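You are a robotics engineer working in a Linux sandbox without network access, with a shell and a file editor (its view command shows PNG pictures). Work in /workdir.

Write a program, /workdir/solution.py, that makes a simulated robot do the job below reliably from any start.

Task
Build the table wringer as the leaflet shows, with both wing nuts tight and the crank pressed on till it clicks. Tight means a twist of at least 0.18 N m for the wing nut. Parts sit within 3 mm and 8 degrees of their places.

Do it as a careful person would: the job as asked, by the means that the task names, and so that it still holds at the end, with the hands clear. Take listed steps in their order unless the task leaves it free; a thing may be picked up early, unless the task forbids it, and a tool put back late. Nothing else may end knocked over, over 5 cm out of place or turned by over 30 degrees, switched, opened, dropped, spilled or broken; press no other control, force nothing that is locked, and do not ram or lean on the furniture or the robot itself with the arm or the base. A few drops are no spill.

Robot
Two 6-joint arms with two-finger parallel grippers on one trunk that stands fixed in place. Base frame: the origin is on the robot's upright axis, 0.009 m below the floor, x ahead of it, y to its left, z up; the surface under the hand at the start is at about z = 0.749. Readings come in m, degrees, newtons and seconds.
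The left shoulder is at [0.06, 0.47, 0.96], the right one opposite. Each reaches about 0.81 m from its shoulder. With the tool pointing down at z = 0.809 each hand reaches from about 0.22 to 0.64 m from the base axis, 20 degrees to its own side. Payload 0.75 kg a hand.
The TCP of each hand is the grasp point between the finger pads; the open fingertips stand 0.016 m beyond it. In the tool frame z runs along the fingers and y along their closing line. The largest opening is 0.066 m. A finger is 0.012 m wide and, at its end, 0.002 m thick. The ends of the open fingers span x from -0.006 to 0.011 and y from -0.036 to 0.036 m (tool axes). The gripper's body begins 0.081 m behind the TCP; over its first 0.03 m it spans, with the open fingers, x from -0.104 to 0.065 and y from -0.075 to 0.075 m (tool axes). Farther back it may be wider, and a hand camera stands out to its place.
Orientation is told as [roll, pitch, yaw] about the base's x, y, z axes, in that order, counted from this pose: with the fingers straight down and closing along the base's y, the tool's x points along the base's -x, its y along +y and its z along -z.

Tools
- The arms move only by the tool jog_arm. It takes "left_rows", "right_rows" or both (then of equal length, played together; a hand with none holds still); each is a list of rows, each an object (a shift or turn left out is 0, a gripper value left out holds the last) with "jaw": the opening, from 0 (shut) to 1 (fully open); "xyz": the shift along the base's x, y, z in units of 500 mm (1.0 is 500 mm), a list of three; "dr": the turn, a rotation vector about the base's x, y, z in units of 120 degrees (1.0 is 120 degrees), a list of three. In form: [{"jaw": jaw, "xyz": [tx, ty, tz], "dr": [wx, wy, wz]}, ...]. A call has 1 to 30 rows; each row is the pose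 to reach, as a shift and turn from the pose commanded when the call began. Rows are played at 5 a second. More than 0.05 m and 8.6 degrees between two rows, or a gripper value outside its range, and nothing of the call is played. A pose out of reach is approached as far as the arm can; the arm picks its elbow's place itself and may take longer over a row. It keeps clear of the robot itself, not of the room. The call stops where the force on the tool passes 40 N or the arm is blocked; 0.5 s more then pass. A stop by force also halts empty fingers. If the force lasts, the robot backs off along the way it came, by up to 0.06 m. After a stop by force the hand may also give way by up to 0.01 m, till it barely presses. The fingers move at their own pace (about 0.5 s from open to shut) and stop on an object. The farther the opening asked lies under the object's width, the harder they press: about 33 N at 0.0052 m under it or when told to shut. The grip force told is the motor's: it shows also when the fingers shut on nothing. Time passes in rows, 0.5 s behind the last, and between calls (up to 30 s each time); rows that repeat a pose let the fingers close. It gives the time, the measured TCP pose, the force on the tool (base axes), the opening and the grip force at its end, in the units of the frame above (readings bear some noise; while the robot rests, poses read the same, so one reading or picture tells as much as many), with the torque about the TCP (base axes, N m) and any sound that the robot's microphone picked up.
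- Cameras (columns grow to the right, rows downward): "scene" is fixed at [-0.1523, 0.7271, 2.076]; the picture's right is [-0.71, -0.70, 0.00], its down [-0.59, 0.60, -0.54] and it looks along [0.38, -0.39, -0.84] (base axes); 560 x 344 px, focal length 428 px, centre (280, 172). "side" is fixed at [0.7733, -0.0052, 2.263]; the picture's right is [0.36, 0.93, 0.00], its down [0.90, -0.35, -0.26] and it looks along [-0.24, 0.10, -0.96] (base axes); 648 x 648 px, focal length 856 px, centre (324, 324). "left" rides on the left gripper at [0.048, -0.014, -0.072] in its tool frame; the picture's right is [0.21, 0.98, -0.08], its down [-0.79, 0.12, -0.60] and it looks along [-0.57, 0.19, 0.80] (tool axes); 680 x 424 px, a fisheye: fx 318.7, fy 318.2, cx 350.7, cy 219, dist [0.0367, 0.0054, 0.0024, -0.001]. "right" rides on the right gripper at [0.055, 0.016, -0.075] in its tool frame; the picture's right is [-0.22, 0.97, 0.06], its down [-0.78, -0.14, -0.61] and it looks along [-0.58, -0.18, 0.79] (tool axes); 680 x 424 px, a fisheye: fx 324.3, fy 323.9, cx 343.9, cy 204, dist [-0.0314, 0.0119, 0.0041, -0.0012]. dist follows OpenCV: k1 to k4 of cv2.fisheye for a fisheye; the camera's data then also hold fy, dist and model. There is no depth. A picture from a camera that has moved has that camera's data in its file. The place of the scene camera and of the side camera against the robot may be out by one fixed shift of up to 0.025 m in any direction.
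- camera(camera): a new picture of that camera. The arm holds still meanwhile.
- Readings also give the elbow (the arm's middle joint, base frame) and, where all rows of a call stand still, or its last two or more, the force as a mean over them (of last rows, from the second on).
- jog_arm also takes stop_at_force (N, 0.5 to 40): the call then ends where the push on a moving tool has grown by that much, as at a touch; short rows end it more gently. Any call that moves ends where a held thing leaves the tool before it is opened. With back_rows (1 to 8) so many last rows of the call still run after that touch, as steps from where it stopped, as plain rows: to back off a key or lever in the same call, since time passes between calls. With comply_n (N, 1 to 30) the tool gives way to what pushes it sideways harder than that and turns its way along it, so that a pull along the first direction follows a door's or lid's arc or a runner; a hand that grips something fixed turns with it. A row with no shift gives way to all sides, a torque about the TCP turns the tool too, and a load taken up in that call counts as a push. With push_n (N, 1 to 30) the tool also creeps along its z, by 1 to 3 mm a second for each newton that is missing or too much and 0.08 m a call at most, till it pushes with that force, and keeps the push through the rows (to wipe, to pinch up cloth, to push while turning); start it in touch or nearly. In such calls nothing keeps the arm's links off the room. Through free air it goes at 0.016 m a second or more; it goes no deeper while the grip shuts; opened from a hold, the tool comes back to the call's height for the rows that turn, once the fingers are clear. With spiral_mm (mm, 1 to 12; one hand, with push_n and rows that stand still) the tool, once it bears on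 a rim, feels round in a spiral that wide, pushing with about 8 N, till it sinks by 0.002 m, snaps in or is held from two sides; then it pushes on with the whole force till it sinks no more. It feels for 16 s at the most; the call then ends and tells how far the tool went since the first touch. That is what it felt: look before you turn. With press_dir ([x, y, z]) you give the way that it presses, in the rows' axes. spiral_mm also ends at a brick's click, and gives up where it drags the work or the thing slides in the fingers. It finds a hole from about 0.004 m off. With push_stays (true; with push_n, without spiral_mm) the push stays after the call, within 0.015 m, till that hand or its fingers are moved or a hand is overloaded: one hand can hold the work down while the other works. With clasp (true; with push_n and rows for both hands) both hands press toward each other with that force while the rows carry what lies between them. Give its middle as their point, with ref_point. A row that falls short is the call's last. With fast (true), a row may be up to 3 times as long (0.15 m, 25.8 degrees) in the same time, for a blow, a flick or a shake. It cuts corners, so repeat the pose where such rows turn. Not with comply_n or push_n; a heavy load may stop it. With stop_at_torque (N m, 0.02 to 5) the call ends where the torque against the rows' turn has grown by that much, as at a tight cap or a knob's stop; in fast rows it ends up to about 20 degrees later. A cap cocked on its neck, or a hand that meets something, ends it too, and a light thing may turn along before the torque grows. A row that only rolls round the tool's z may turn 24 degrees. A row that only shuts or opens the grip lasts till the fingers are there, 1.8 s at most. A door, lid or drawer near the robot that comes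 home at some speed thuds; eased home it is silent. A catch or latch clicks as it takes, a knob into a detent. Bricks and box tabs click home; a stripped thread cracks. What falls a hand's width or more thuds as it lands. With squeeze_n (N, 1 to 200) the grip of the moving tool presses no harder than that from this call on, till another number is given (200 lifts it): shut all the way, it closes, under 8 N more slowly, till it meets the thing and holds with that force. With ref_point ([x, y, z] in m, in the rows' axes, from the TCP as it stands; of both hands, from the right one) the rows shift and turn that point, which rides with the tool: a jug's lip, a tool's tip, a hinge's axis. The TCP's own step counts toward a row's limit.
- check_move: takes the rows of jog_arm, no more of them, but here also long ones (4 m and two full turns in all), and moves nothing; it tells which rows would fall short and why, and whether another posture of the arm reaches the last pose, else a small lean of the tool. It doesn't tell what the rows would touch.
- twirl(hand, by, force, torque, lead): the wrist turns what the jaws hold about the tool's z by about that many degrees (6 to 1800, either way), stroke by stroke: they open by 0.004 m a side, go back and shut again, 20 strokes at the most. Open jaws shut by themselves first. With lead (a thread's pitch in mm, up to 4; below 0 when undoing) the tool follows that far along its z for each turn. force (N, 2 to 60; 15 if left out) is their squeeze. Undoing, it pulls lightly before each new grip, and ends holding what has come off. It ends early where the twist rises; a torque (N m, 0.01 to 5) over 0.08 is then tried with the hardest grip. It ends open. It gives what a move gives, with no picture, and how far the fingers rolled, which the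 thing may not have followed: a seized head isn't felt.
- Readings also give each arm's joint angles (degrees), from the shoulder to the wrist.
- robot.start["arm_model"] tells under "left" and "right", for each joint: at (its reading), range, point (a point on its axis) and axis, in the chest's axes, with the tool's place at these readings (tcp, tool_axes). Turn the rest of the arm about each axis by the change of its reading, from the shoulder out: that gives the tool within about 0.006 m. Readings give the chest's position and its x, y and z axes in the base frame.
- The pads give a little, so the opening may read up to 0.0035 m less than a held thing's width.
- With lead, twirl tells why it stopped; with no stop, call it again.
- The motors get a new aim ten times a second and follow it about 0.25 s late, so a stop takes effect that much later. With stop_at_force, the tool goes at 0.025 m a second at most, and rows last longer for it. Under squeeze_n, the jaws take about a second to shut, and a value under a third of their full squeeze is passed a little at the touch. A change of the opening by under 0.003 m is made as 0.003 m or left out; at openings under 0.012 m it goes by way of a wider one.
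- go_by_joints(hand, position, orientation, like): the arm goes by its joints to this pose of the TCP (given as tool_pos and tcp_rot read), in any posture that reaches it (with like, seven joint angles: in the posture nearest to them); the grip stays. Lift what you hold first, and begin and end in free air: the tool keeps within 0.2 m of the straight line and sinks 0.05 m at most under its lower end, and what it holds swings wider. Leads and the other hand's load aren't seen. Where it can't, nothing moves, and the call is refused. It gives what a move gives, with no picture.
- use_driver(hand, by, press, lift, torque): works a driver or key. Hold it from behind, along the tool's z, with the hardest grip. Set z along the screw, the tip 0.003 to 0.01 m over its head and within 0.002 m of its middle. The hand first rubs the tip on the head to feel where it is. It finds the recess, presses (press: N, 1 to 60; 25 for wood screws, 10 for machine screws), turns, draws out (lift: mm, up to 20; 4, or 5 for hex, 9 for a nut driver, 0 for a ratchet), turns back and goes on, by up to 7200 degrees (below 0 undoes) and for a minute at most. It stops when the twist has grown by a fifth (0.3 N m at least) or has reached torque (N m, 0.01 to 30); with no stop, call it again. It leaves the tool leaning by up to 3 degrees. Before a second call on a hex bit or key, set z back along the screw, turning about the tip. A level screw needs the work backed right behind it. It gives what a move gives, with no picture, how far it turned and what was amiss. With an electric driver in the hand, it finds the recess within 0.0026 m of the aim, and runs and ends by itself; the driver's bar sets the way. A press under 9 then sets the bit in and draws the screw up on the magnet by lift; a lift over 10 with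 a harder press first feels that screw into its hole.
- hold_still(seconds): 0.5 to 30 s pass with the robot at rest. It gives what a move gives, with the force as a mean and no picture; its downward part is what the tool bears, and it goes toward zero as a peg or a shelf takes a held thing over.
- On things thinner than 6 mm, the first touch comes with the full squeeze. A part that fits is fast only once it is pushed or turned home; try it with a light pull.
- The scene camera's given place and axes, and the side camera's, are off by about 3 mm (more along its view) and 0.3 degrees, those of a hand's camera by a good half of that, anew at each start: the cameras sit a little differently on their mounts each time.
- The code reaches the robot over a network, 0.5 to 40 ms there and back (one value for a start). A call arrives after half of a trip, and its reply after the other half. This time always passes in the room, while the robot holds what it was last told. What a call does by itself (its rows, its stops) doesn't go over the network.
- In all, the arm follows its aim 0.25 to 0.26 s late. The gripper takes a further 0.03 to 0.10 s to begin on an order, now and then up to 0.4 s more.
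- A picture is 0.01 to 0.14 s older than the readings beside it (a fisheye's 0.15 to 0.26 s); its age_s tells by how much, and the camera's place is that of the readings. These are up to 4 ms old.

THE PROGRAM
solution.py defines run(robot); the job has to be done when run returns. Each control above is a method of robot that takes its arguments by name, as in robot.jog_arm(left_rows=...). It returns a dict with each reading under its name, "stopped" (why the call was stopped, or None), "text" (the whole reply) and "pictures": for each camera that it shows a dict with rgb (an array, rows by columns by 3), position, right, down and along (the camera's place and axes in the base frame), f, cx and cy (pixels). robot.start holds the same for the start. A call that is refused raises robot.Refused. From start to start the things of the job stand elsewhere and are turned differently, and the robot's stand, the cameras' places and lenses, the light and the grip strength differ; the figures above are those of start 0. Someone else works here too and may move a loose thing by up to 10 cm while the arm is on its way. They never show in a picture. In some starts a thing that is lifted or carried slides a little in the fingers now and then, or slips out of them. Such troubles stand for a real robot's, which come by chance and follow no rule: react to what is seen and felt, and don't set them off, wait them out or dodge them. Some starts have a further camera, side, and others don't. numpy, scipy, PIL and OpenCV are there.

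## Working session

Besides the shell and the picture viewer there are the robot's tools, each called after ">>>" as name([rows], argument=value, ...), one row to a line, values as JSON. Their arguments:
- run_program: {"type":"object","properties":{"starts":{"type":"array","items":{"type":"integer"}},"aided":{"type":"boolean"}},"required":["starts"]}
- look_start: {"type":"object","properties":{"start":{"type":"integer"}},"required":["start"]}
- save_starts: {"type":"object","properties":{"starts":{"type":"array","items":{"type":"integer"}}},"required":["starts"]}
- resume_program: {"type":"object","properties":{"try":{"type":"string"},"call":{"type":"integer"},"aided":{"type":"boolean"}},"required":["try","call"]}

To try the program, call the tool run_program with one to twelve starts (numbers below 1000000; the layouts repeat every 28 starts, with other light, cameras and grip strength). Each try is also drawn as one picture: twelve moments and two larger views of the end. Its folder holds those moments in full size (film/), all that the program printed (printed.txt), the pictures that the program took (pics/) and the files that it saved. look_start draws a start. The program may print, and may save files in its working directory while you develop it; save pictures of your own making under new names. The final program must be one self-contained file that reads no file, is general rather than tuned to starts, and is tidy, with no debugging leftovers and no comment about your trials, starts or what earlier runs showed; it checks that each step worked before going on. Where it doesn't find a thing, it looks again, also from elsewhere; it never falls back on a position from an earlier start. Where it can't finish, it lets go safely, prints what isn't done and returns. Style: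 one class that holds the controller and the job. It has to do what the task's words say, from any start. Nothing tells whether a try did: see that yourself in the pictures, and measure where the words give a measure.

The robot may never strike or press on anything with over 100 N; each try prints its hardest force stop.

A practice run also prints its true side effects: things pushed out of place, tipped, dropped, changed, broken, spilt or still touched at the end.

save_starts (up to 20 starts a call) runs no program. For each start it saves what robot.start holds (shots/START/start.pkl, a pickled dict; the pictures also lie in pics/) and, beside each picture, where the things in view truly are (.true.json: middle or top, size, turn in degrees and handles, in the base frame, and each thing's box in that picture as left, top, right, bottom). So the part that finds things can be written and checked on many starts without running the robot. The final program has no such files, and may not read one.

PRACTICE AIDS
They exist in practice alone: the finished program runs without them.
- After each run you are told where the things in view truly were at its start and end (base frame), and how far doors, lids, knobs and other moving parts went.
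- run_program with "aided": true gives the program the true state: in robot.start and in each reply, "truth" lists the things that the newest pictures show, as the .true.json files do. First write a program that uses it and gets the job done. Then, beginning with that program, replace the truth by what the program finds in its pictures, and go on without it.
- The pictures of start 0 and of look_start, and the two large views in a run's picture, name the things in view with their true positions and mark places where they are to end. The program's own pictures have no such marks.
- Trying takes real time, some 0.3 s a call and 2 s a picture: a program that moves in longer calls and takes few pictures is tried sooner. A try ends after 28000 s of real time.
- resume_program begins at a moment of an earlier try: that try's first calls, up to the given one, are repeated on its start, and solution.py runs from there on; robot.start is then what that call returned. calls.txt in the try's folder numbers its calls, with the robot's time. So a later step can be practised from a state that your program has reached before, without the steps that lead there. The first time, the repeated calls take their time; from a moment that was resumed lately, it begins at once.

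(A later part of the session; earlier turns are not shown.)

>>> run_program(starts=[217,219,221,222,227,212,210], aided=true)

```text
start 217: the program ran to its end; ended at 1390 s after 887 calls; force stops 0; side effects: none; picture: runs/072_start217/film.png
truly, at the start (base frame, m): green wringer frame middle [0.584, 0.149, 0.842], turned 174.0 degrees; white drip pan middle [0.458, 0.327, 0.749], turned -5.0 degrees; wooden bearing block middle [0.295, -0.393, 0.75], turned -7.0 degrees; wooden bearing block middle [0.246, 0.3, 0.75], turned 169.0 degrees; brass pressure block middle [0.524, -0.044, 0.763], turned -13.0 degrees; brass pressure block middle [0.442, -0.167, 0.763], turned 120.0 degrees; red rubber buffer middle [0.285, 0.369, 0.75], turned 129.0 degrees; red rubber buffer middle [0.267, -0.154, 0.75], turned 155.0 degrees; cream drive roller middle [0.287, 0.11, 0.766], turned 175.0 degrees; grey top roller middle [0.357, 0.093, 0.766], turned -5.0 degrees; green top bar middle [0.416, 0.565, 0.747], turned -31.0 degrees; wing nut middle [0.363, -0.154, 0.748], turned 0.0 degrees; wing nut middle [0.272, -0.326, 0.748], turned 3.0 degrees; green wringer crank middle [0.464, -0.275, 0.753], turned 7.0 degrees; wooden roller rest middle [0.322, 0.107, 0.754], turned -95.0 degrees
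truly, at the end (base frame, m): green wringer frame middle [0.441, 0.382, 0.842], turned 127.0 degrees; white drip pan middle [0.442, 0.381, 0.757], turned -53.0 degrees; wooden bearing block middle [0.52, 0.277, 0.809], turned -53.0 degrees; wooden bearing block middle [0.36, 0.487, 0.809], turned 127.0 degrees; brass pressure block middle [0.521, 0.277, 0.884], turned 127.0 degrees; brass pressure block middle [0.36, 0.487, 0.884], turned 127.0 degrees; red rubber buffer middle [0.359, 0.486, 0.906], turned -147.0 degrees; red rubber buffer middle [0.521, 0.277, 0.906], turned 89.0 degrees; cream drive roller middle [0.433, 0.39, 0.821], turned -143.0 degrees; grey top roller middle [0.441, 0.382, 0.86], turned 37.0 degrees; green top bar middle [0.442, 0.382, 0.924], turned 127.0 degrees; wing nut middle [0.344, 0.474, 0.941], turned -168.0 degrees; wing nut middle [0.504, 0.263, 0.941], turned 171.0 degrees; green wringer crank middle [0.317, 0.537, 0.794], turned -143.0 degrees

start 219: the program ran to its end; ended at 1588 s after 989 calls; force stops 0; side effects: none; picture: runs/072_start219/film.png
truly, at the start (base frame, m): green wringer frame middle [0.594, 0.214, 0.844], turned -176.0 degrees; white drip pan middle [0.529, 0.409, 0.747], turned -10.0 degrees; wooden bearing block middle [0.463, 0.677, 0.748], turned 145.0 degrees; wooden bearing block middle [0.316, -0.17, 0.748], turned -72.0 degrees; brass pressure block middle [0.414, -0.212, 0.761], turned -39.0 degrees; brass pressure block middle [0.441, -0.01, 0.761], turned 120.0 degrees; red rubber buffer middle [0.308, -0.25, 0.747], turned -158.0 degrees; red rubber buffer middle [0.525, -0.055, 0.747], turned -126.0 degrees; cream drive roller middle [0.375, 0.14, 0.764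], turned -3.0 degrees; grey top roller middle [0.301, 0.156, 0.764], turned 177.0 degrees; green top bar middle [0.459, 0.552, 0.744], turned 0.0 degrees; wing nut middle [0.373, -0.396, 0.745], turned 79.0 degrees; wing nut middle [0.251, 0.137, 0.745], turned -179.0 degrees; green wringer crank middle [0.544, -0.16, 0.751], turned -19.0 degrees; wooden roller rest middle [0.34, 0.154, 0.752], turned -93.0 degrees; wringer leaflet middle [0.722, -0.153, 0.86], turned -86.0 degrees
truly, at the end (base frame, m): green wringer frame middle [0.464, 0.469, 0.844], turned 143.0 degrees; white drip pan middle [0.464, 0.468, 0.755], turned 142.0 degrees; wooden bearing block middle [0.351, 0.553, 0.81], turned -37.0 degrees; wooden bearing block middle [0.576, 0.385, 0.81], turned -37.0 degrees; brass pressure block middle [0.352, 0.554, 0.889], turned 143.0 degrees; brass pressure block middle [0.576, 0.385, 0.889], turned 143.0 degrees; red rubber buffer middle [0.576, 0.386, 0.913], turned -134.0 degrees; red rubber buffer middle [0.352, 0.555, 0.913], turned 117.0 degrees; cream drive roller middle [0.455, 0.476, 0.822], turned -127.0 degrees; grey top roller middle [0.463, 0.468, 0.863], turned -127.0 degrees; green top bar middle [0.463, 0.469, 0.931], turned 143.0 degrees; wing nut middle [0.563, 0.367, 0.949], turned 56.0 degrees; wing nut middle [0.339, 0.535, 0.949], turned -44.0 degrees; green wringer crank middle [0.296, 0.593, 0.793], turned -127.0 degrees

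start 221: the program ran to its end; ended at 1532 s after 970 calls; force stops 1, the hardest at 54 N; side effects: none; picture: runs/072_start221/film.png
truly, at the start (base frame, m): green wringer frame middle [0.509, 0.018, 0.838], turned -83.0 degrees; white drip pan middle [0.519, 0.333, 0.748], turned -118.0 degrees; wooden bearing block middle [0.412, -0.235, 0.749], turned -104.0 degrees; wooden bearing block middle [0.486, -0.373, 0.749], turned -141.0 degrees; brass pressure block middle [0.517, -0.417, 0.762], turned -15.0 degrees; brass pressure block middle [0.661, -0.315, 0.762], turned 100.0 degrees; red rubber buffer middle [0.343, -0.217, 0.749], turned -173.0 degrees; red rubber buffer middle [0.308, 0.299, 0.749], turned 26.0 degrees; cream drive roller middle [0.315, 0.046, 0.764], turned 4.0 degrees; grey top roller middle [0.383, 0.039, 0.764], turned 4.0 degrees; green top bar middle [0.711, 0.392, 0.746], turned -105.0 degrees; wing nut middle [0.53, -0.227, 0.747], turned 71.0 degrees; wing nut middle [0.391, 0.456, 0.747], turned 86.0 degrees; green wringer crank middle [0.566, -0.348, 0.752], turned -5.0 degrees; wooden roller rest middle [0.35, 0.048, 0.753], turned -86.0 degrees
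truly, at the end (base frame, m): green wringer frame middle [0.447, 0.404, 0.838], turned -79.0 degrees; white drip pan middle [0.448, 0.404, 0.756], turned 101.0 degrees; wooden bearing block middle [0.423, 0.53, 0.806], turned 101.0 degrees; wooden bearing block middle [0.471, 0.278, 0.806], turned 101.0 degrees; brass pressure block middle [0.423, 0.53, 0.879], turned 101.0 degrees; brass pressure block middle [0.471, 0.278, 0.879], turned -79.0 degrees; red rubber buffer middle [0.423, 0.53, 0.9], turned -9.0 degrees; red rubber buffer middle [0.472, 0.277, 0.9], turned 101.0 degrees; cream drive roller middle [0.45, 0.394, 0.817], turned 11.0 degrees; grey top roller middle [0.447, 0.403, 0.855], turned 11.0 degrees; green top bar middle [0.448, 0.405, 0.918], turned -79.0 degrees; wing nut middle [0.443, 0.534, 0.934], turned 178.0 degrees; wing nut middle [0.491, 0.282, 0.934], turned -59.0 degrees; green wringer crank middle [0.488, 0.218, 0.792], turned 11.0 degrees

start 222: the program ran to its end; ended at 1656 s after 1060 calls; force stops 0; side effects: none; picture: runs/072_start222/film.png
truly, at the start (base frame, m): green wringer frame middle [0.505, 0.092, 0.857], turned -91.0 degrees; white drip pan middle [0.382, 0.336, 0.757], turned -5.0 degrees; wooden bearing block middle [0.419, 0.556, 0.758], turned -51.0 degrees; wooden bearing block middle [0.63, 0.363, 0.758], turned 116.0 degrees; brass pressure block middle [0.579, -0.133, 0.772], turned -64.0 degrees; brass pressure block middle [0.379, -0.205, 0.772], turned 66.0 degrees; red rubber buffer middle [0.327, -0.204, 0.758], turned -60.0 degrees; red rubber buffer middle [0.486, -0.43, 0.758], turned 63.0 degrees; cream drive roller middle [0.308, 0.023, 0.775], turned 12.0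 degrees; grey top roller middle [0.371, 0.031, 0.775], turned 8.0 degrees; green top bar middle [0.444, 0.463, 0.755], turned -10.0 degrees; wing nut middle [0.25, -0.293, 0.755], turned -133.0 degrees; wing nut middle [0.579, -0.257, 0.755], turned 91.0 degrees; green wringer crank middle [0.487, -0.306, 0.761], turned 5.0 degrees; wooden roller rest middle [0.333, 0.038, 0.762], turned -82.0 degrees
truly, at the end (base frame, m): green wringer frame middle [0.485, 0.373, 0.857], turned -79.0 degrees; white drip pan middle [0.487, 0.372, 0.766], turned -79.0 degrees; wooden bearing block middle [0.458, 0.513, 0.822], turned 101.0 degrees; wooden bearing block middle [0.512, 0.232, 0.822], turned 101.0 degrees; brass pressure block middle [0.512, 0.232, 0.903], turned -79.0 degrees; brass pressure block middle [0.458, 0.513, 0.903], turned 101.0 degrees; red rubber buffer middle [0.513, 0.233, 0.927], turned 149.0 degrees; red rubber buffer middle [0.457, 0.513, 0.927], turned -109.0 degrees; cream drive roller middle [0.488, 0.36, 0.834], turned 11.0 degrees; grey top roller middle [0.485, 0.372, 0.876], turned -169.0 degrees; green top bar middle [0.485, 0.374, 0.946], turned -79.0 degrees; wing nut middle [0.534, 0.237, 0.964], turned 38.0 degrees; wing nut middle [0.481, 0.518, 0.964], turned 134.0 degrees; green wringer crank middle [0.529, 0.163, 0.805], turned 11.0 degrees

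start 227: the program ran to its end; ended at 493 s after 309 calls; force stops 0; side effects: none; picture: runs/072_start227/film.png
truly, at the start (base frame, m): green wringer frame middle [0.597, 0.199, 0.856], turned -176.0 degrees; white drip pan middle [0.471, 0.496, 0.755], turned -5.0 degrees; wooden bearing block middle [0.538, -0.102, 0.756], turned 109.0 degrees; wooden bearing block middle [0.282, 0.401, 0.756], turned 38.0 degrees; brass pressure block middle [0.568, -0.025, 0.77], turned -171.0 degrees; brass pressure block middle [0.433, 0.052, 0.77], turned -112.0 degrees; red rubber buffer middle [0.332, -0.26, 0.756], turned 152.0 degrees; red rubber buffer middle [0.504, 0.019, 0.756], turned -168.0 degrees; cream drive roller middle [0.328, 0.163, 0.773], turned -178.0 degrees; grey top roller middle [0.26, 0.179, 0.773], turned -2.0 degrees; green top bar middle [0.489, 0.691, 0.753], turned 173.0 degrees; wing nut middle [0.209, 0.553, 0.753], turned 139.0 degrees; wing nut middle [0.4, -0.257, 0.753], turned 48.0 degrees; green wringer crank middle [0.377, -0.129, 0.759], turned -25.0 degrees; wooden roller rest middle [0.287, 0.175, 0.76], turned -88.0 degrees
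truly, at the end (base frame, m): green wringer frame middle [0.459, 0.512, 0.856], turned 66.0 degrees; white drip pan middle [0.679, 0.794, 0.755], turned -70.0 degrees; wooden bearing block middle [0.538, -0.102, 0.756], turned 109.0 degrees; wooden bearing block middle [0.413, 0.22, 0.756], turned 139.0 degrees; brass pressure block middle [0.568, -0.025, 0.77], turned -171.0 degrees; brass pressure block middle [0.433, 0.052, 0.77], turned -112.0 degrees; red rubber buffer middle [0.332, -0.26, 0.756], turned 152.0 degrees; red rubber buffer middle [0.504, 0.019, 0.756], turned -168.0 degrees; cream drive roller middle [0.328, 0.163, 0.773], turned -178.0 degrees; grey top roller middle [0.26, 0.179, 0.773], turned -2.0 degrees; green top bar middle [0.364, 0.815, 0.753], turned -11.0 degrees; wing nut middle [0.267, 0.725, 0.753], turned 138.0 degrees; wing nut middle [0.4, -0.257, 0.753], turned 48.0 degrees; green wringer crank middle [0.377, -0.129, 0.759], turned -25.0 degrees; wooden roller rest middle [0.287, 0.175, 0.76], turned -88.0 degrees

start 212: the program ran to its end; ended at 923 s after 562 calls; force stops 3, the hardest at 67 N; side effects: none; picture: runs/072_start212/film.png
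truly, at the start (base frame, m): green wringer frame middle [0.579, -0.034, 0.855], turned -99.0 degrees; white drip pan middle [0.471, 0.206, 0.756], turned 9.0 degrees; wooden bearing block middle [0.323, -0.422, 0.757], turned 145.0 degrees; wooden bearing block middle [0.255, -0.254, 0.757], turned -84.0 degrees; brass pressure block middle [0.449, -0.015, 0.771], turned -107.0 degrees; brass pressure block middle [0.299, -0.343, 0.771], turned -110.0 degrees; red rubber buffer middle [0.331, -0.287, 0.757], turned -130.0 degrees; red rubber buffer middle [0.494, -0.253, 0.757], turned 18.0 degrees; cream drive roller middle [0.371, -0.045, 0.774], turned -16.0 degrees; grey top roller middle [0.301, -0.011, 0.774], turned 164.0 degrees; green top bar middle [0.56, 0.37, 0.754], turned -11.0 degrees; wing nut middle [0.603, 0.445, 0.754], turned -100.0 degrees; wing nut middle [0.341, 0.321, 0.754], turned -65.0 degrees; green wringer crank middle [0.449, -0.362, 0.76], turned -2.0 degrees; wooden roller rest middle [0.339, -0.022, 0.762], turned -106.0 degrees
truly, at the end (base frame, m): green wringer frame middle [0.457, 0.364, 0.855], turned -82.0 degrees; white drip pan middle [0.458, 0.363, 0.765], turned 98.0 degrees; wooden bearing block middle [0.436, 0.505, 0.82], turned 99.0 degrees; wooden bearing block middle [0.477, 0.223, 0.82], turned -80.0 degrees; brass pressure block middle [0.524, 0.611, 0.771], turned -126.0 degrees; brass pressure block middle [0.299, -0.343, 0.771], turned -110.0 degrees; red rubber buffer middle [0.331, -0.287, 0.757], turned -130.0 degrees; red rubber buffer middle [0.494, -0.253, 0.757], turned 18.0 degrees; cream drive roller middle [0.328, 0.007, 0.774], turned -14.0 degrees; grey top roller middle [0.257, 0.032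, 0.774], turned 165.0 degrees; green top bar middle [0.445, 0.16, 0.754], turned -21.0 degrees; wing nut middle [0.398, 0.615, 0.758], turned 138.0 degrees; wing nut middle [0.305, 0.26, 0.758], turned -135.0 degrees; green wringer crank middle [0.449, -0.362, 0.76], turned -2.0 degrees

start 210: the program ran to its end; ended at 1733 s after 1084 calls; force stops 0; side effects: none; picture: runs/072_start210/film.png
truly, at the start (base frame, m): green wringer frame middle [0.561, 0.174, 0.847], turned 73.0 degrees; white drip pan middle [0.514, 0.422, 0.745], turned 1.0 degrees; wooden bearing block middle [0.287, -0.138, 0.746], turned 123.0 degrees; wooden bearing block middle [0.359, -0.137, 0.746], turned 134.0 degrees; brass pressure block middle [0.374, -0.203, 0.76], turned -61.0 degrees; brass pressure block middle [0.581, -0.165, 0.76], turned 134.0 degrees; red rubber buffer middle [0.235, -0.267, 0.746], turned -179.0 degrees; red rubber buffer middle [0.311, -0.04, 0.746], turned 7.0 degrees; cream drive roller middle [0.406, 0.134, 0.759], turned 18.0 degrees; grey top roller middle [0.317, 0.181, 0.763], turned -175.0 degrees; green top bar middle [0.579, 0.57, 0.743], turned -20.0 degrees; wing nut middle [0.488, 0.527, 0.743], turned -98.0 degrees; wing nut middle [0.34, 0.449, 0.743], turned 110.0 degrees; green wringer crank middle [0.501, -0.128, 0.749], turned -31.0 degrees; wooden roller rest middle [0.351, 0.172, 0.75], turned -96.0 degrees
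truly, at the end (base frame, m): green wringer frame middle [0.518, 0.43, 0.847], turned 83.0 degrees; white drip pan middle [0.519, 0.428, 0.754], turned -97.0 degrees; wooden bearing block middle [0.501, 0.285, 0.811], turned 83.0 degrees; wooden bearing block middle [0.535, 0.576, 0.811], turned 83.0 degrees; brass pressure block middle [0.535, 0.575, 0.893], turned -97.0 degrees; brass pressure block middle [0.501, 0.285, 0.893], turned -97.0 degrees; red rubber buffer middle [0.501, 0.286, 0.918], turned 130.0 degrees; red rubber buffer middle [0.536, 0.576, 0.918], turned 61.0 degrees; cream drive roller middle [0.52, 0.443, 0.824], turned -7.0 degrees; grey top roller middle [0.517, 0.43, 0.866], turned 173.0 degrees; green top bar middle [0.519, 0.431, 0.938], turned 84.0 degrees; wing nut middle [0.478, 0.287, 0.956], turned 143.0 degrees; wing nut middle [0.512, 0.577, 0.956], turned 176.0 degrees; green wringer crank middle [0.541, 0.648, 0.794], turned 174.0 degrees
```

```bash
cd /workdir/dev; ./sb 072; grep -E 'LEG|pulled|SETB' ../runs/072_start227/out.txt | uniq -c -f2 | cut -c1-150 | head -20;  grep -E 'LEG|pulled|SETB|STOP' ../runs/072_start212/out.txt | uniq -c -f2 | cut -c1-170 | head -50
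```

```text
== 072_start210
; 57 <plac>; 93 STOP the held thing left the t; 93 it has slipped out of the fingers [withdraw>follow>follow]; 110 STOP the held thing left the t; 110 it has slipped out of the fingers [travel>follow>follow]; 912 <cran1>; 1007 snap; 1011 <cent>; The wringer is built.; 1084 <end>
== 072_start212
; 57 <plac>; 222 no grip is within reach [clear_away>next_leg>relay](+7); 319 STOP the force on the tool pas; 319 the fingers ran into something [clear_away>advance>grasp]; 329 STOP the force on the tool pas; 335 it has slipped in the fingers [put_down>check_load>see_load]; 345 it is not where it was [advance>grasp>see_lying]; 359 STOP the force on the tool pas; 487 <crea1>; 504 STOP the arm was blocked; the ; 508 it is too heavy at that reach [fit_part>advance>lift]; 510 no grip is within reach [fit_part>next_leg>relay](+24); Stopped at cream roller: no grip is within reach; 562 <end>
== 072_start217
; 62 <plac>; 67 it has just moved [clear_away>advance>grasp]; 71 it is not where it was [advance>grasp>see_lying]; 622 <wing-1>; 625 it has moved [fit_part>advance>grasp]; 747 <cran1>; 825 snap; 829 <cent>; The wringer is built.; 887 <end>
== 072_start219
; 60 <plac>; 68 STOP the held thing left the t; 68 it has slipped out of the fingers [withdraw>follow>follow]; 180 <pan1>; 187 STOP the held thing left the t; 187 it has slipped out of the fingers [withdraw>follow>follow]; 228 it does not sit right [persist>fit_part]; 525 <wing1>; 544 it has moved [fit_part>advance>grasp]; 548 it is not where it was [advance>grasp>see_lying]; 667 <wing-1>; 701 its thread does not catch [fit_part>advance>start_nut](+1); 833 <cran1>; 924 snap; 928 <cent>; The wringer is built.; 989 <end>
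== 072_start221
; 337 <grey1>; 347 STOP the held thing left the t; 347 it has slipped out of the fingers [travel>follow>follow]; 655 <wing-1>; 697 it sits askew in the fingers [advance>start_nut>check_wings]; 828 <cran1>; 905 STOP the force on the tool pas; 905 snap; 909 <cent>; The wringer is built.; 970 <end>
== 072_start222
; 891 <cran1>; 988 snap; 992 <cent>; The wringer is built.; 1060 <end>
== 072_start227
; 246 <pan1>; 250 it has just moved [fit_part>advance>grasp]; 254 it is not where it was [advance>grasp>see_lying]; 260 no grip is within reach [fit_part>next_leg>relay](+23); Stopped at pan: no grip is within reach; 309 <end>
      1   62  104 LEG bar left cost 5.4 at [487.7 695.2 757.3] tilt 0 [311.9 699.7 748.8]
      1   77  132 LEG pan left cost 9.4 at [471.  500.7 758.8] tilt 15 [611.5 776.2 748.8]
      1  121  190   pulled frame [ -1.2 -64.8   0.    0.    0.    2.5] 
      1  121  190 LEG wing  left cost 2.0 at [208.4 554.6 757.3] tilt 35 odd
      1  163  254   pulled frame [-12.5 -89.4   0.    0.    0.    2.3] 
      1  163  254 LEG beari left cost 5.7 at [281.9 405.5 759.6] tilt 15 [414.2 229.4 748.8]
      1  177  278 LEG bar left cost 6.6 at [311.9 699.7 756.3] tilt 0 [359.3 821.  748.8]
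      1  234  355   pulled frame [ 49.  -44.2   0.    0.    0.  -22.2] 
      1  246  373 LEG pan left cost 1.9 at [611.5 776.2 758.4] tilt 0 seat
      1  250  383 SETBACK it has just moved [fit_part>advance>grasp]
      1  252  386 LEG pan left cost 3.5 at [614.9 778.2 757.9] tilt 0 seat
      1  254  392 SETBACK it is not where it was [advance>grasp>see_lying]
     24  260  399 SETBACK no grip is within reach [fit_part>next_leg>relay]
      1   57   89 LEG brass left cost 6.7 at [449.8 -13.2 773.9] tilt 30 [566.5 603.2 749.1]
      1   74  121 LEG bar left cost 194.6 at [558.1 371.3 756.8] tilt 20 [678.1 434.5 749.1]
      1   91  151 LEG pan left cost 9.3 at [473.6 207.5 759.7] tilt 16 [678.7 297.  749.1]
      1  138  215   pulled frame [-8.4 -3.6  0.   0.   0.  -3.7] 
      1  138  215 LEG brass left cost 5.1 at [566.5 603.2 773.2] tilt 0 [395.1 184.7 749.1]
      1  152  243 LEG wing  left cost 9.6 at [601.4 444.9 757.4] tilt 30 [395.6 616.8 751.3]
      1  167  266 LEG bar left cost 35.7 at [678.1 434.5 756.5] tilt 42 [374.7 426.3 749.1]
      1  183  288 LEG pan left cost 9.8 at [678.7 297.  758.5] tilt 30 [664.9 368.1 749.1]
      1  222  342   pulled frame [  -4.8 -228.1    0.     0.     0.    -3.1] 
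      4  222  342 SETBACK no grip is within reach [clear_away>next_leg>relay]
      1  251  389   pulled frame [  -1.3 -188.3    0.     0.     0.    -4.9] 
      1  251  389 LEG brass left cost 6.4 at [395.1 184.7 773.2] tilt 15 [523.4 610.7 749.1]
      1  266  416 LEG wing  left cost 12.8 at [340.  321.6 757.5] tilt 32 [323.4 260.  751.3]
      4  280  439 SETBACK no grip is within reach [clear_away>next_leg>relay]
      1  314  486   pulled frame [ 22.  -44.6   0.    0.    0.   -5.9] 
      1  314  486 LEG bar left cost 59.0 at [374.7 426.3 756.5] tilt 13 [447.1 149.9 749.1]
      1  319  495   STOP jog_arm stopped in row 4 (left hand): the force on the tool passed its limit at 45 N (the readings are from after the stop); the commanded pose i
      1  319  495 SETBACK the fingers ran into something [clear_away>advance>grasp]
      1  321  497 LEG bar left cost 41.0 at [391.2 429.2 757.1] tilt 13 [447.1 149.9 749.1]
      1  329  506   STOP jog_arm stopped in row 1 (left hand): the force on the tool passed its limit at 67 N (the readings are from after the stop); the commanded pose i
      1  335  518 SETBACK it has slipped in the fingers [put_down>check_load>see_load]
      1  342  532 LEG bar right cost 33.8 at [460.8 -30.3 756.5] tilt 42 [ 492.7 -490.2  749.1]
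      1  345  540 SETBACK it is not where it was [advance>grasp>see_lying]
      1  352  552 LEG bar left cost 47.6 at [348.4 424.8 756.8] tilt 20 [447.1 149.9 749.1]
      1  359  562   STOP jog_arm stopped in row 1 (left hand): the force on the tool passed its limit at 54 N (the readings are from after the stop); the commanded pose i
      1  382  595 LEG pan left cost 0.7 at [664.9 368.1 758.8] tilt 0 seat
      1  408  639 LEG beari right cost 8.3 at [ 254.9 -252.6  759.8] tilt 30 [474.5  16.9 749.3]
      1  423  662 LEG beari left cost 1.4 at [474.5  16.9 759.8] tilt 15 seat
      1  446  698 LEG beari right cost 9.2 at [ 321.3 -419.3  759.8] tilt 30 [474.5  16.9 749.3]
      1  463  723 LEG beari left cost 1.6 at [474.5  16.9 759.8] tilt 15 seat
      1  487  759 LEG cream left cost 66.0 at [371.1 -46.9 772.1] tilt 43 [589.  427.4 770.3]
      1  504  785   STOP jog_arm stopped in row 4 (left hand): the arm was blocked; the commanded pose is now the measured one
      1  508  792 SETBACK it is too heavy at that reach [fit_part>advance>lift]
     25  510  795 SETBACK no grip is within reach [fit_part>next_leg>relay]
```

```bash
cd /workdir; wc -l src/*.py; ls dev; cat dev/rs; cat dev/mk
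```

```text
   148 src/a_geom.py
   144 src/b_shape.py
   232 src/c_parts.py
   133 src/d_arm.py
   251 src/e_see.py
   247 src/f_find.py
   366 src/f_plan.py
    92 src/f_tow.py
   202 src/g_move.py
   381 src/h_look.py
    77 src/i_plan.py
   364 src/j_handle.py
   241 src/k_fasten.py
    90 src/l_job.py
     4 src/m_run.py
  2972 total
a.png
b.png
base0.py
bel
c1.py
c2.py
c3.py
c4.py
c5.py
c6.py
c7.py
c8.py
c9.py
cal.py
cq
cr
ct.py
e1.py
e2.py
e3.py
e4.py
ed.py
exp.txt
fin.py
final.py
fs.py
fs2.py
fs3.py
harness.py
ids
kin.py
lg
lib.py
lo
m1.py
m2.py
m3.py
mk
moves.txt
n1.py
nz
o0.txt
o1.txt
obs18.pkl
off18.pkl
p1.py
p2.py
p7.py
p8.py
p9.py
pall
par
plan_view.py
pv
q10.py
q11.py
q16.py
q17.py
q18.py
q19.py
q20.py
q21.py
q22.py
q23.py
q24.py
q25.py
q26.py
q27.py
q28.py
q29.py
q3.py
q30.py
q31.py
q32.py
q33.py
q34.py
q35.py
q36.py
q37.py
q38.py
q4.py
q5.py
q6.py
q7.py
q8.py
q9.py
replay.py
rs
sb
sl.py
sl2.py
t1.py
t10.py
t11.py
t12.py
t13.py
t14.py
t15.py
t16.py
t17.py
t18.py
t2.py
t20.py
t21.py
t3.py
t4.py
t5.py
t6.py
t7.py
t8.py
t9.py
tl
tv.py
tw
util.py
v1.py
x1.py
x2.py
x3.py
x4.py
x5.py
x6.py
x7.py
x8.py
x9.py
xb.py
xe.py
xm.py
xr.py
z1.py
#!/bin/bash
# dev/rs STEPS TOW run/ck ... : builds a resuming solution
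cd /workdir; s=$1; t=$2; shift 2; L=""; for a in "$@"; do f=$(ls runs/${a%%/*}/ck_${a##*/}_*.pkl | head -1); L="$L'/workdir/$f',"; echo $f; done
echo "RESUME=[$L]; STEPS=$s; TOW=$t" > /tmp/rs.py; dev/mk dev/harness.py /tmp/rs.py dev/xr.py
#!/bin/bash
# dev/mk tail.py : builds solution.py from src plus dev tails
cd /workdir; cat src/*.py "$@" > solution.py; python -m py_compile solution.py && python -m pyflakes solution.py 2>/dev/null | head
```

```bash
cd /workdir; cat src/f_plan.py
```

```text
# ---------------------------------------------------------------- room on the table

CELL, MAP_CORNER, MAP_SIZE = 2.5 * MM, np.array([-0.1, -1.0]), np.array([460, 880])
MARGINS = np.array([1.5, 4, 7, 12, 20, 32]) * MM


def level(pose, height):
    """The pose with the same place and heading that stands upright at a height."""
    return shift(*pose[:2, 3], height) @ rz(heading(pose[:3, 0]))


def grid(step, height):
    x, y = np.mgrid[0.17:0.9:step, -0.85:1.1:step]
    return np.dstack([x, y, np.full_like(x, height)])


def ring(millimetres, count):
    return millimetres * MM * rz(np.linspace(90, 450, count, endpoint=False))[:, :2, 0]


def middle(thing):
    return apply(thing.pose, thing.kind.form.centre)


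def corners_of(thing):
    return apply(thing.pose, thing.kind.form.corners)


def berth(points, corners):
    """How far, seen from above, points lie outside the hull of some corners."""
    sides = ConvexHull(corners[:, :2]).equations
    return (points[..., :2] @ sides[:, :2].T + sides[:, 2]).max(-1)


def sketch(form, count=60):
    """A few points spread over a shape's edges."""
    points = np.vstack([form.corners, form.points, form.rims[:, :3] - form.rims[:, 6:7] * [0, 0, 1]
                        * np.abs(form.rims[:, 3:4])])
    chosen, far = [], norm(points - form.centre)
    while len(chosen) < count and far.max() > 0.011:
        chosen.append(points[far.argmax()])
        far = np.minimum(far if len(chosen) > 1 else np.inf, norm(points - chosen[-1]))
    return np.array(chosen)


def cells_of(points):
    return np.clip((points[..., :2] - MAP_CORNER) / CELL + 0.5, 0, MAP_SIZE - 1).astype(np.int32)


def relief(bodies, table):
    """Heights of the table, the robot's stand and the bodies, widened by each of the margins."""
    x, y = MAP_CORNER[:, None, None] + CELL * np.mgrid[:MAP_SIZE[0], :MAP_SIZE[1]]
    heights = np.where((x < 0.18) & (np.abs(y) < 0.64), 0.85, table).astype(np.float32)
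    heights[np.hypot(x - 0.06, np.abs(y) - 0.47) < 0.085] = 1.0
    for form, pose in bodies:
        cells = cells_of(apply(pose, form.corners))
        area = tuple(slice(a, b + 1) for a, b in zip(cells.min(0), cells.max(0)))
        eye = apply(pose, form.centre) + [0, 0, 60]
        beams = unit(np.dstack([x[area], y[area], 0 * x[area] + table]).reshape(-1, 3) - eye)
        top = eye[2] + cast(form, apply(inv(pose), eye), beams @ pose[:3, :3])[0] * beams[:, 2]
        top = np.where(top > table, np.maximum(top, table + 6 * MM), table)
        heights[area] = np.maximum(heights[area], top.reshape(x[area].shape))
    discs = [np.uint8(np.hypot(*np.mgrid[-13:14, -13:14]) <= m / CELL + 0.5) for m in MARGINS]
    return Record(table=table, tops=np.dstack([cv2.dilate(heights, disc) for disc in discs])
                  .reshape(-1, len(MARGINS)))


def headroom(ground, points):
    """For each set of points and each margin, the least height above the relief."""
    cells = cells_of(points)
    tops = ground.tops[cells[..., 0] * MAP_SIZE[1] + cells[..., 1]]
    return (points[..., 2:].astype(np.float32) - tops).min(-2)


def clearance(ground, points):
    """For each set of points, by how many of the margins it is clear of the relief."""
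    return (headroom(ground, points) > 0.8 * MARGINS).sum(-1)


# ---------------------------------------------------------------- grips and routes

def finger_points(opening):
    sections = [(16, -2.6, 7.6, 0, 2), (8, -5.4, 9.2, 1, 5.5), (0, -8.2, 10.8, 1.5, 9),
                (-12, -12.5, 13.2, 3, 14), (-30, -19, 17, 4, 22), (-44, -25, 26, 3, 31),
                (-62, -31, 28, 3, 35)]
    return np.array([(x, side * (opening / MM / 2 + y), z) for z, x0, x1, y0, y1 in sections
                     for side in SIDES for x, y in ((x0, y0), (x0, y1), (x1, y0), (x1, y1),
                                                    ((x0 + x1) / 2, y1))]) * MM


def palm_points():
    across = np.interp(np.linspace(-108, 72, 9), [-108, -45, 45, 72], [32, 77, 77, 36])
    points = [(x, y, -60) for x in (32, 51, 70) for y in (-34, -12, 12, 34)]
    for x, half in zip(np.linspace(-108, 72, 9), across):
        points += [(x, y, -78) for y in np.linspace(-half, half, round(half / 11) + 1)]
        points += [(x, side * half, z) for side in SIDES for z in (-112, -145)]
    return np.array(points) * MM


def prod_poses():
    """Poses in which a corner of the shut fingertips pushes on a shaft's end, clear of the cheek.

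    The end lies at the origin and faces along x.
    """
    tools = np.array([rz(way) @ rx(lean) @ rz(roll) @ DOWN for way in range(-10, 191, 10)
                      for lean in (40, 50, 60, 70) for roll in range(-180, 1, 30)])
    tips = apply_each(tools, MM * np.array([(x, y, 16) for x in (-2.6, 7.6) for y in (-1.5, 1.5)]))
    corners = tips[np.arange(len(tips)), tips[..., 0].argmin(1)]
    tools = shift(*-(corners + (tips.mean(1) - corners) * [0, 0.25, 0.25]).T) @ tools
    for points, face, width in ((finger_points(0), -0.005, 0.042), (PALM, 0.012, 0.052)):
        x, y, _ = apply_each(tools, points).T
        tools = tools[((x > face) | (np.abs(y) > width)).all(0)]
    return tools


PALM = palm_points()
PRODS = prod_poses()


def arm_points(tools, joints):
    """Points on the gripper's body and under the forearm."""
    waist, slope = np.radians(joints[..., 0]), np.radians(joints[..., 1] + joints[..., 2])
    along = np.stack([np.cos(waist) * np.sin(slope), np.sin(waist) * np.sin(slope), np.cos(slope)], -1)
    aside = np.stack([-np.sin(waist), np.cos(waist), 0 * waist], -1)
    axes = np.stack([along, aside, np.cross(aside, along)], -2)
    forearm = np.array([(-back, y, 0.04) for back in np.arange(0, 0.23, 0.028) for y in (-0.03, 0, 0.03)])
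    wrist = apply_each(tools, np.array([[0, 0, -HAND]]))
    return np.concatenate([apply_each(tools, PALM), wrist + forearm @ axes], -2)


def effort(arm, tools, opening, ground, rise=0.04, weight=0):
    """How awkward it is for an arm to bring its tool to each pose; infinite where it cannot."""
    joints = solve(arm, tools)
    room = np.minimum(leeway(joints), leeway(solve(arm, shift(z=rise) @ tools)) + 2)
    cost = np.where(room > 0, 4 * np.exp(-np.maximum(room, 0) / 6) + 2 * (1 + tools[..., 2, 2]), np.inf)
    cost += np.maximum([2 * (joints[..., 1] - 64), (np.abs(joints[..., 3]) - 105) / 5,
                        (26 - joints[..., 4]) / 3], 0).sum(0)
    if weight:
        spare = payload(joints) - weight
        cost += np.where(spare > -0.3, 40 * np.exp(-3 * np.maximum(spare, -0.3)), np.inf)
    can = np.isfinite(cost)
    fingers = headroom(ground, apply_each(tools[can], finger_points(opening))) > -1.5 * MM
    cost[can] += np.array([np.inf, 3, 1, 0.3, 0, 0, 0])[fingers.sum(-1)]
    can = np.isfinite(cost)
    body = clearance(ground, arm_points(tools[can], joints[can]))
    cost[can] += np.array([np.inf, 8, 3, 1.2, 0.4, 0, 0])[body]
    return cost


def grip_efforts(arms, kind, poses, ground, rise=0.04, share=1.0):
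    """Efforts by arm, grip, pose and twin for bearing a share of a thing's weight at some poses."""
    twins, weight = np.reshape(poses, (-1, 1, 4, 4)) @ kind.twins, share * kind.weight
    return np.array([[effort(arm, twins @ grip.pose, grip.opening, ground, rise, weight) + grip.cost
                      + slant_cost(kind, twins @ grip.pose) for grip in kind.grips] for arm in arms])


def slant_cost(kind, tools):
    """The fingers close level, unless they hold something round."""
    round_thing = "roller" in kind.name or kind.name == "crank"
    return np.where(round_thing | (np.abs(tools[..., 2, 1]) < 0.25), 0, np.inf)


def relay(arms, thing, stops, final, ground, later, must_stop):
    """The first leg of the easiest way to get a thing into a grip from which it can be seated.

    final holds the effort of seating by arm and grip; on the way the thing may be put down at
    any of the stops, for another grip or the other arm.
    """
    here, roller = grip_efforts(arms, thing.kind, thing.pose, ground), "roller" in thing.kind.name
    if roller:   # at a pinch, it is drawn nearer until it rises
        here = np.minimum(here, grip_efforts(arms, thing.kind, thing.pose, ground, share=0.85) + 20)
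    here = here[:, :, 0] + thing.grudges
    onward = final + (np.inf if must_stop else 0)
    if (here.min(-1) + onward).min() > 9:
        there = grip_efforts(arms, thing.kind, stops.poses, later)
        if roller:
            ends = grip_efforts(arms, thing.kind, stops.poses[:len(stops.poses) // 3], later, 0.02, 0)
            there = np.maximum(there, ends[:, :, stops.settles])
        holding, least = final, there.min(-1)
        for _ in range(4):
            lying_there = (least + holding[..., None]).min((0, 1))[stops.settles]
            through = least + lying_there + stops.costs + 5
            holding = np.minimum(final, through.min(-1, initial=np.inf))
        onward = np.minimum(onward, through.min(-1, initial=np.inf))
    total = here + onward[..., None]
    a, g, t = np.unravel_index(total.argmin(), total.shape)
    if np.isinf(total.min()):
        raise Setback("no grip is within reach")
    leg = Record(arm=arms[a], grip=thing.kind.grips[g], twin=thing.kind.twins[t], choice=(a, g),
                 stop=None, lifts=True, cost=total.min())
    if must_stop or onward[a, g] < final[a, g]:
        i = through[a, g].argmin()
        twin = thing.kind.twins[there[a, g, i].argmin()]
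        leg.stop, leg.settled = stops.poses[i] @ twin, stops.poses[stops.settles[i]]
    return leg


def odd_pinch(arms, thing, ground):
    """The easiest way to pinch a small thing about its middle, whichever way it is turned."""
    points, best = apply(thing.pose, sketch(thing.kind.form)), Record(cost=np.inf)
    boss = {"wing nut": (0, 0, 0.007), "crank": (0, 0, 0.013)}.get(thing.kind.name)
    centre = apply(thing.pose, boss or thing.kind.form.centre)
    points = points[norm(points - centre) < 0.036]
    dice = np.random.default_rng(thing.failures)   # after a failure, it tries another way
    for yaw in range(0, 360, 10):
        extent = apply(rz(-yaw), points - centre)[:, 1]
        opening = min(np.ptp(extent) + 0.009, OPEN)
        tools = (shift(*centre) @ rz(yaw) @ shift(y=(extent.min() + extent.max()) / 2)
                 @ ry(np.arange(-55, 56, 5)) @ DOWN @ inv(TIP))
        for arm in arms:
            costs = effort(arm, tools, opening, ground, 0.02) + 30 * opening
            costs += dice.uniform(0, min(thing.failures // 2, 3), len(tools))
            if costs.min() < best.cost:
                grip = Record(pose=inv(thing.pose) @ tools[costs.argmin()], width=None, opening=opening)
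                best = Record(arm=arm, grip=grip, twin=SAME, stop=None, lifts=True, cost=costs.min())
    if np.isinf(best.cost):
        raise Setback("no hand can get at it")
    return best


def bar_slide(arms, bar, ground, plot):
    """A way to slide the bar by a corner of its head to where it can be lifted by its middle."""
    scale, centre, legs = bar.kind.form.high[0] / 155, middle(bar), []
    steps = [np.append(rz(way)[:3, 0] * length, [0, 0, turn]) for way in range(0, 360, 30)
             for length in (0.05, 0.1, 0.15) for turn in (0, 0.5, -0.5)]
    paths = np.array([[moved(bar.pose, t * step) for t in (0.2, 0.4, 0.6, 0.8, 1)] for step in steps])
    points = apply_each(paths, sketch(bar.kind.form) * [1, 1, 0])
    free = (headroom(ground, points)[..., 1] > -0.005).all(1) & within(points, plot, 0).all((1, 2))
    stops = paths[free, -1]
    onward = np.minimum(grip_efforts(arms, bar.kind, stops, ground).min((0, 1, 3)), 100 * stops[:, 0, 3])
    lugs = [grip for x in SIDES for y in SIDES for grip in pinches((x * CHEEK, y * 26, 7.5), rz(90), 40)]
    for arm, grip in ((arm, grip) for grip in sized(lugs, scale / MM) for arm in arms):
        costs = effort(arm, np.vstack([[bar.pose], stops]) @ grip.pose, grip.opening, ground, 0.01)
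        legs += [Record(arm=arm, grip=grip, twin=SAME, stop=stop, lifts=False, cost=cost)
                 for stop, cost in zip(stops, costs[0] + costs[1:] + onward) if np.isfinite(cost)]
    if not legs:
        raise Setback("no hand can get at it")
    return min(legs, key=lambda leg: leg.cost + 5 * norm(leg.stop[:3, 3] - centre))


def free_stops(kind, ground, plot, lies=1, count=1000):
    """Poses on the bare table in which a thing may be put down, most of them between the arms.

    Each settles into one of them: a nut rights itself, and a roller is slid on along its axis.
    """
    dice, roller = np.random.default_rng(0), "roller" in kind.name
    x, y, yaw, luck = dice.uniform([0.2, -0.5, 0, 0], [0.75, 1, 360, 1], (40 * count, 4)).T
    nearer, farther = (np.hypot(x - 0.06, np.abs(y) + side * 0.47) for side in (-1, 1))
    keep = (nearer < 0.66) & ((farther < 0.7) | (luck < (0.12 if kind.small or roller else 1)))
    order = np.argsort(roller * np.where(luck < 0.015, 0, nearer + farther)[keep], kind="stable")
    places = (shift(x[keep], y[keep], ground.table) @ rz(yaw[keep]))[order]
    lies = [shift(z=kind.form.high[2])] if roller else kind.lies[:lies + (kind.name in ("crank", "wing nut"))]
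    points = np.vstack([apply(lie, sketch(kind.form)) for lie in lies]) * [1, 1, 0]

    def costs_at(places):
        spread = apply_each(places, np.vstack([points, points[:24] * [1, 0.2, 0]]))
        free = (headroom(ground, spread) > -2 * MM).sum(1) * within(spread, plot, 0.04 * kind.small).all(1)
        return np.where(free >= 4 + kind.small, (6 - free) * 0.7, np.inf)

    places = places[np.isfinite(costs_at(places))][:count * (1 + roller) // len(kind.twins) // len(lies)]
    landings = [(lie, 0, i) for i, lie in enumerate(lies)]
    if kind.name == "wing nut":
        landings += [(shift(z=abs(lean) / 8 * MM) @ ry(lean), (lean / 12) ** 2, 1)
                     for lean in (10, -10, 18, -18)]
    if roller:
        landings += [(shift(x) @ lies[0], 8 + costs_at(places @ shift(x)), 0) for x in (0.14, -0.14)]
    return Record(poses=np.vstack([places @ lie for lie, _, _ in landings]),
                  costs=np.hstack([costs_at(places) + cost for _, cost, _ in landings]),
                  settles=np.hstack([np.arange(len(places)) + i * len(places) for _, _, i in landings]))


def raised(arm, joints, height):
    """The posture with the tool that much higher, drawn in as far as the arm's reach demands."""
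    if not height:
        return joints
    pose = shift(z=height) @ forward(arm.name, joints)
    wrist = pose[:3, 3] - HAND * pose[:3, 2] - SHOULDER[arm.name]
    most = np.sqrt(max(0.598 ** 2 - wrist[2] ** 2, 0.01))
    pose[:2, 3] -= unit(wrist[:2]) * max(0, norm(wrist[:2]) - most)
    return np.clip(postures(arm.name, pose), JOINT_LOW, JOINT_HIGH)


def way_off(arm, tool, ground):
    """The direction in which a tool best leaves a pose: back along itself, or else more upwards."""
    ways = unit(np.linspace(-tool[:3, 2], [0, 0, 1], 4))
    tools = np.array([shift(*ways.T * far) @ tool for far in (0.025, 0.05, 0.075)])
    clear = clearance(ground, arm_points(tools, solve(arm, tools))).min(0)
    return ways[np.minimum(clear, 4).argmax()]


def safest_route(arm, goal, carried, ground):
    """Postures from the arm's aim to the goal that keep the hand and its load off the relief.

    It also gives the clearance of each step.
    """
    heights = (0, 0.04, 0.1, 0.17, 0.26)
    ups, downs = ([raised(arm, joints, height) for height in heights
                   if not height or forward(arm.name, joints)[2, 3] + height < ground.table + 0.42]
                  for joints in (arm.aim, goal))

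    def leg(a, b):
        path = np.linspace(a, b, 2 + int(norm((b - a) * [1, 1, 0.6, 0.4, 0.4, 0.3]) / 1.5))
        tools = biased(arm.name, arm.bias, path)
        points = np.concatenate([apply_each(tools, carried), arm_points(tools, path)], 1)
        clear = clearance(ground, points)
        risk = np.array([400, 60, 25, 10, 4, 2, 1])[clear]
        return Record(cost=(risk[1:] + risk[:-1]) @ norm(np.diff(points, axis=0)).max(1),
                      path=path[1:], clear=clear[1:])

    climbs, descents = ([leg(a, b) for a, b in zip(ups, ups[1:])],
                        [leg(b, a) for a, b in zip(downs, downs[1:])])
    legs = min(([*climbs[:i], leg(ups[i], downs[j]), *descents[:j][::-1]]
                for i, j in np.ndindex(len(ups), len(downs))),
               key=lambda legs: sum(leg.cost for leg in legs))
    return np.vstack([arm.aim, *(leg.path for leg in legs)]), np.hstack([leg.clear for leg in legs])


# ---------------------------------------------------------------- the parts' seats

# The parts in the leaflet's order, and how many millimetres short of its seat each is lined up,
# enters, and is let go.
STAGES = {"pan": (14, 6, 0), "bearing": (127, 119.7, 62), "cream roller": (111, 91, 0),
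          "grey roller": (71, 51, 0), "brass block": (62, 55, 0), "buffer": (26, 11.5, 0),
          "bar": (33, 26.3, 0), "wing nut": (19, 12.3, 0), "crank": (45.5, 21.5, 5)}


def seat_of(name, end, scale):
    """Where a part belongs, in the frame's axes; end tells which cheek it goes to."""
    x, y, z = {"pan": (0, 0, 7), "bearing": (CHEEK, 0, SLOT_FLOOR), "cream roller": (0, 0, AXIS),
               "grey roller": (0, 0, AXIS + 40), "brass block": (CHEEK, 0, 124.7),
               "buffer": (CHEEK, 0, 159.5), "bar": (0, 0, POST_TOP),
               "wing nut": (CHEEK, STUD, POST_TOP + 14), "crank": (158.5, 0, AXIS)}[name]
    return shift(*np.array([x * end, y, z]) * scale * MM) @ ry(90 * (name == "crank"))


def turns_at_seat(name):
    """The turns about its own z that a part is free to have at its seat."""
    return rz(np.arange(0, 360, 15)) if name in ("wing nut", "crank") else SAME[None]


def swing_cost(cranks):
    """Let go with its handle high, a crank that is not yet home would swing off."""
    return 12 * np.maximum(cranks[..., 2, 0] + 0.7, 0)


def short_of(name, seat, distance):
    """The pose in which a part has that far left to go to its seat, in the frame's axes."""
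    return (shift(x=distance) if name == "crank" else shift(z=distance)) @ seat


def misfit(name, pose, place):
    """The gap from a place to a part's pose in the frame's axes, but for the turn that is free."""
    if name in ("pan", "bearing", "brass block", "bar"):
        return gap(pose, place)
    axis = 0 if "roller" in name else 2
    return np.append((pose - place)[:3, 3], np.cross(place[:3, axis], pose[:3, axis]))


def sits(kind, error):
    if kind.name == "pan":   # anywhere in its pocket, but not with an edge on the rim
        highest = error[2] + np.abs(error[3:5]) @ kind.form.high[1::-1]
        return norm(error[:2]) < 3.2 * MM and highest < 3.5 * MM
    along = 2.6 if "roller" in kind.name else 5   # slots, pegs and studs leave the others little play
    return norm(error[:3] / [along, 5, 3.5]) < MM and norm(error[3:]) < np.radians(7)
```

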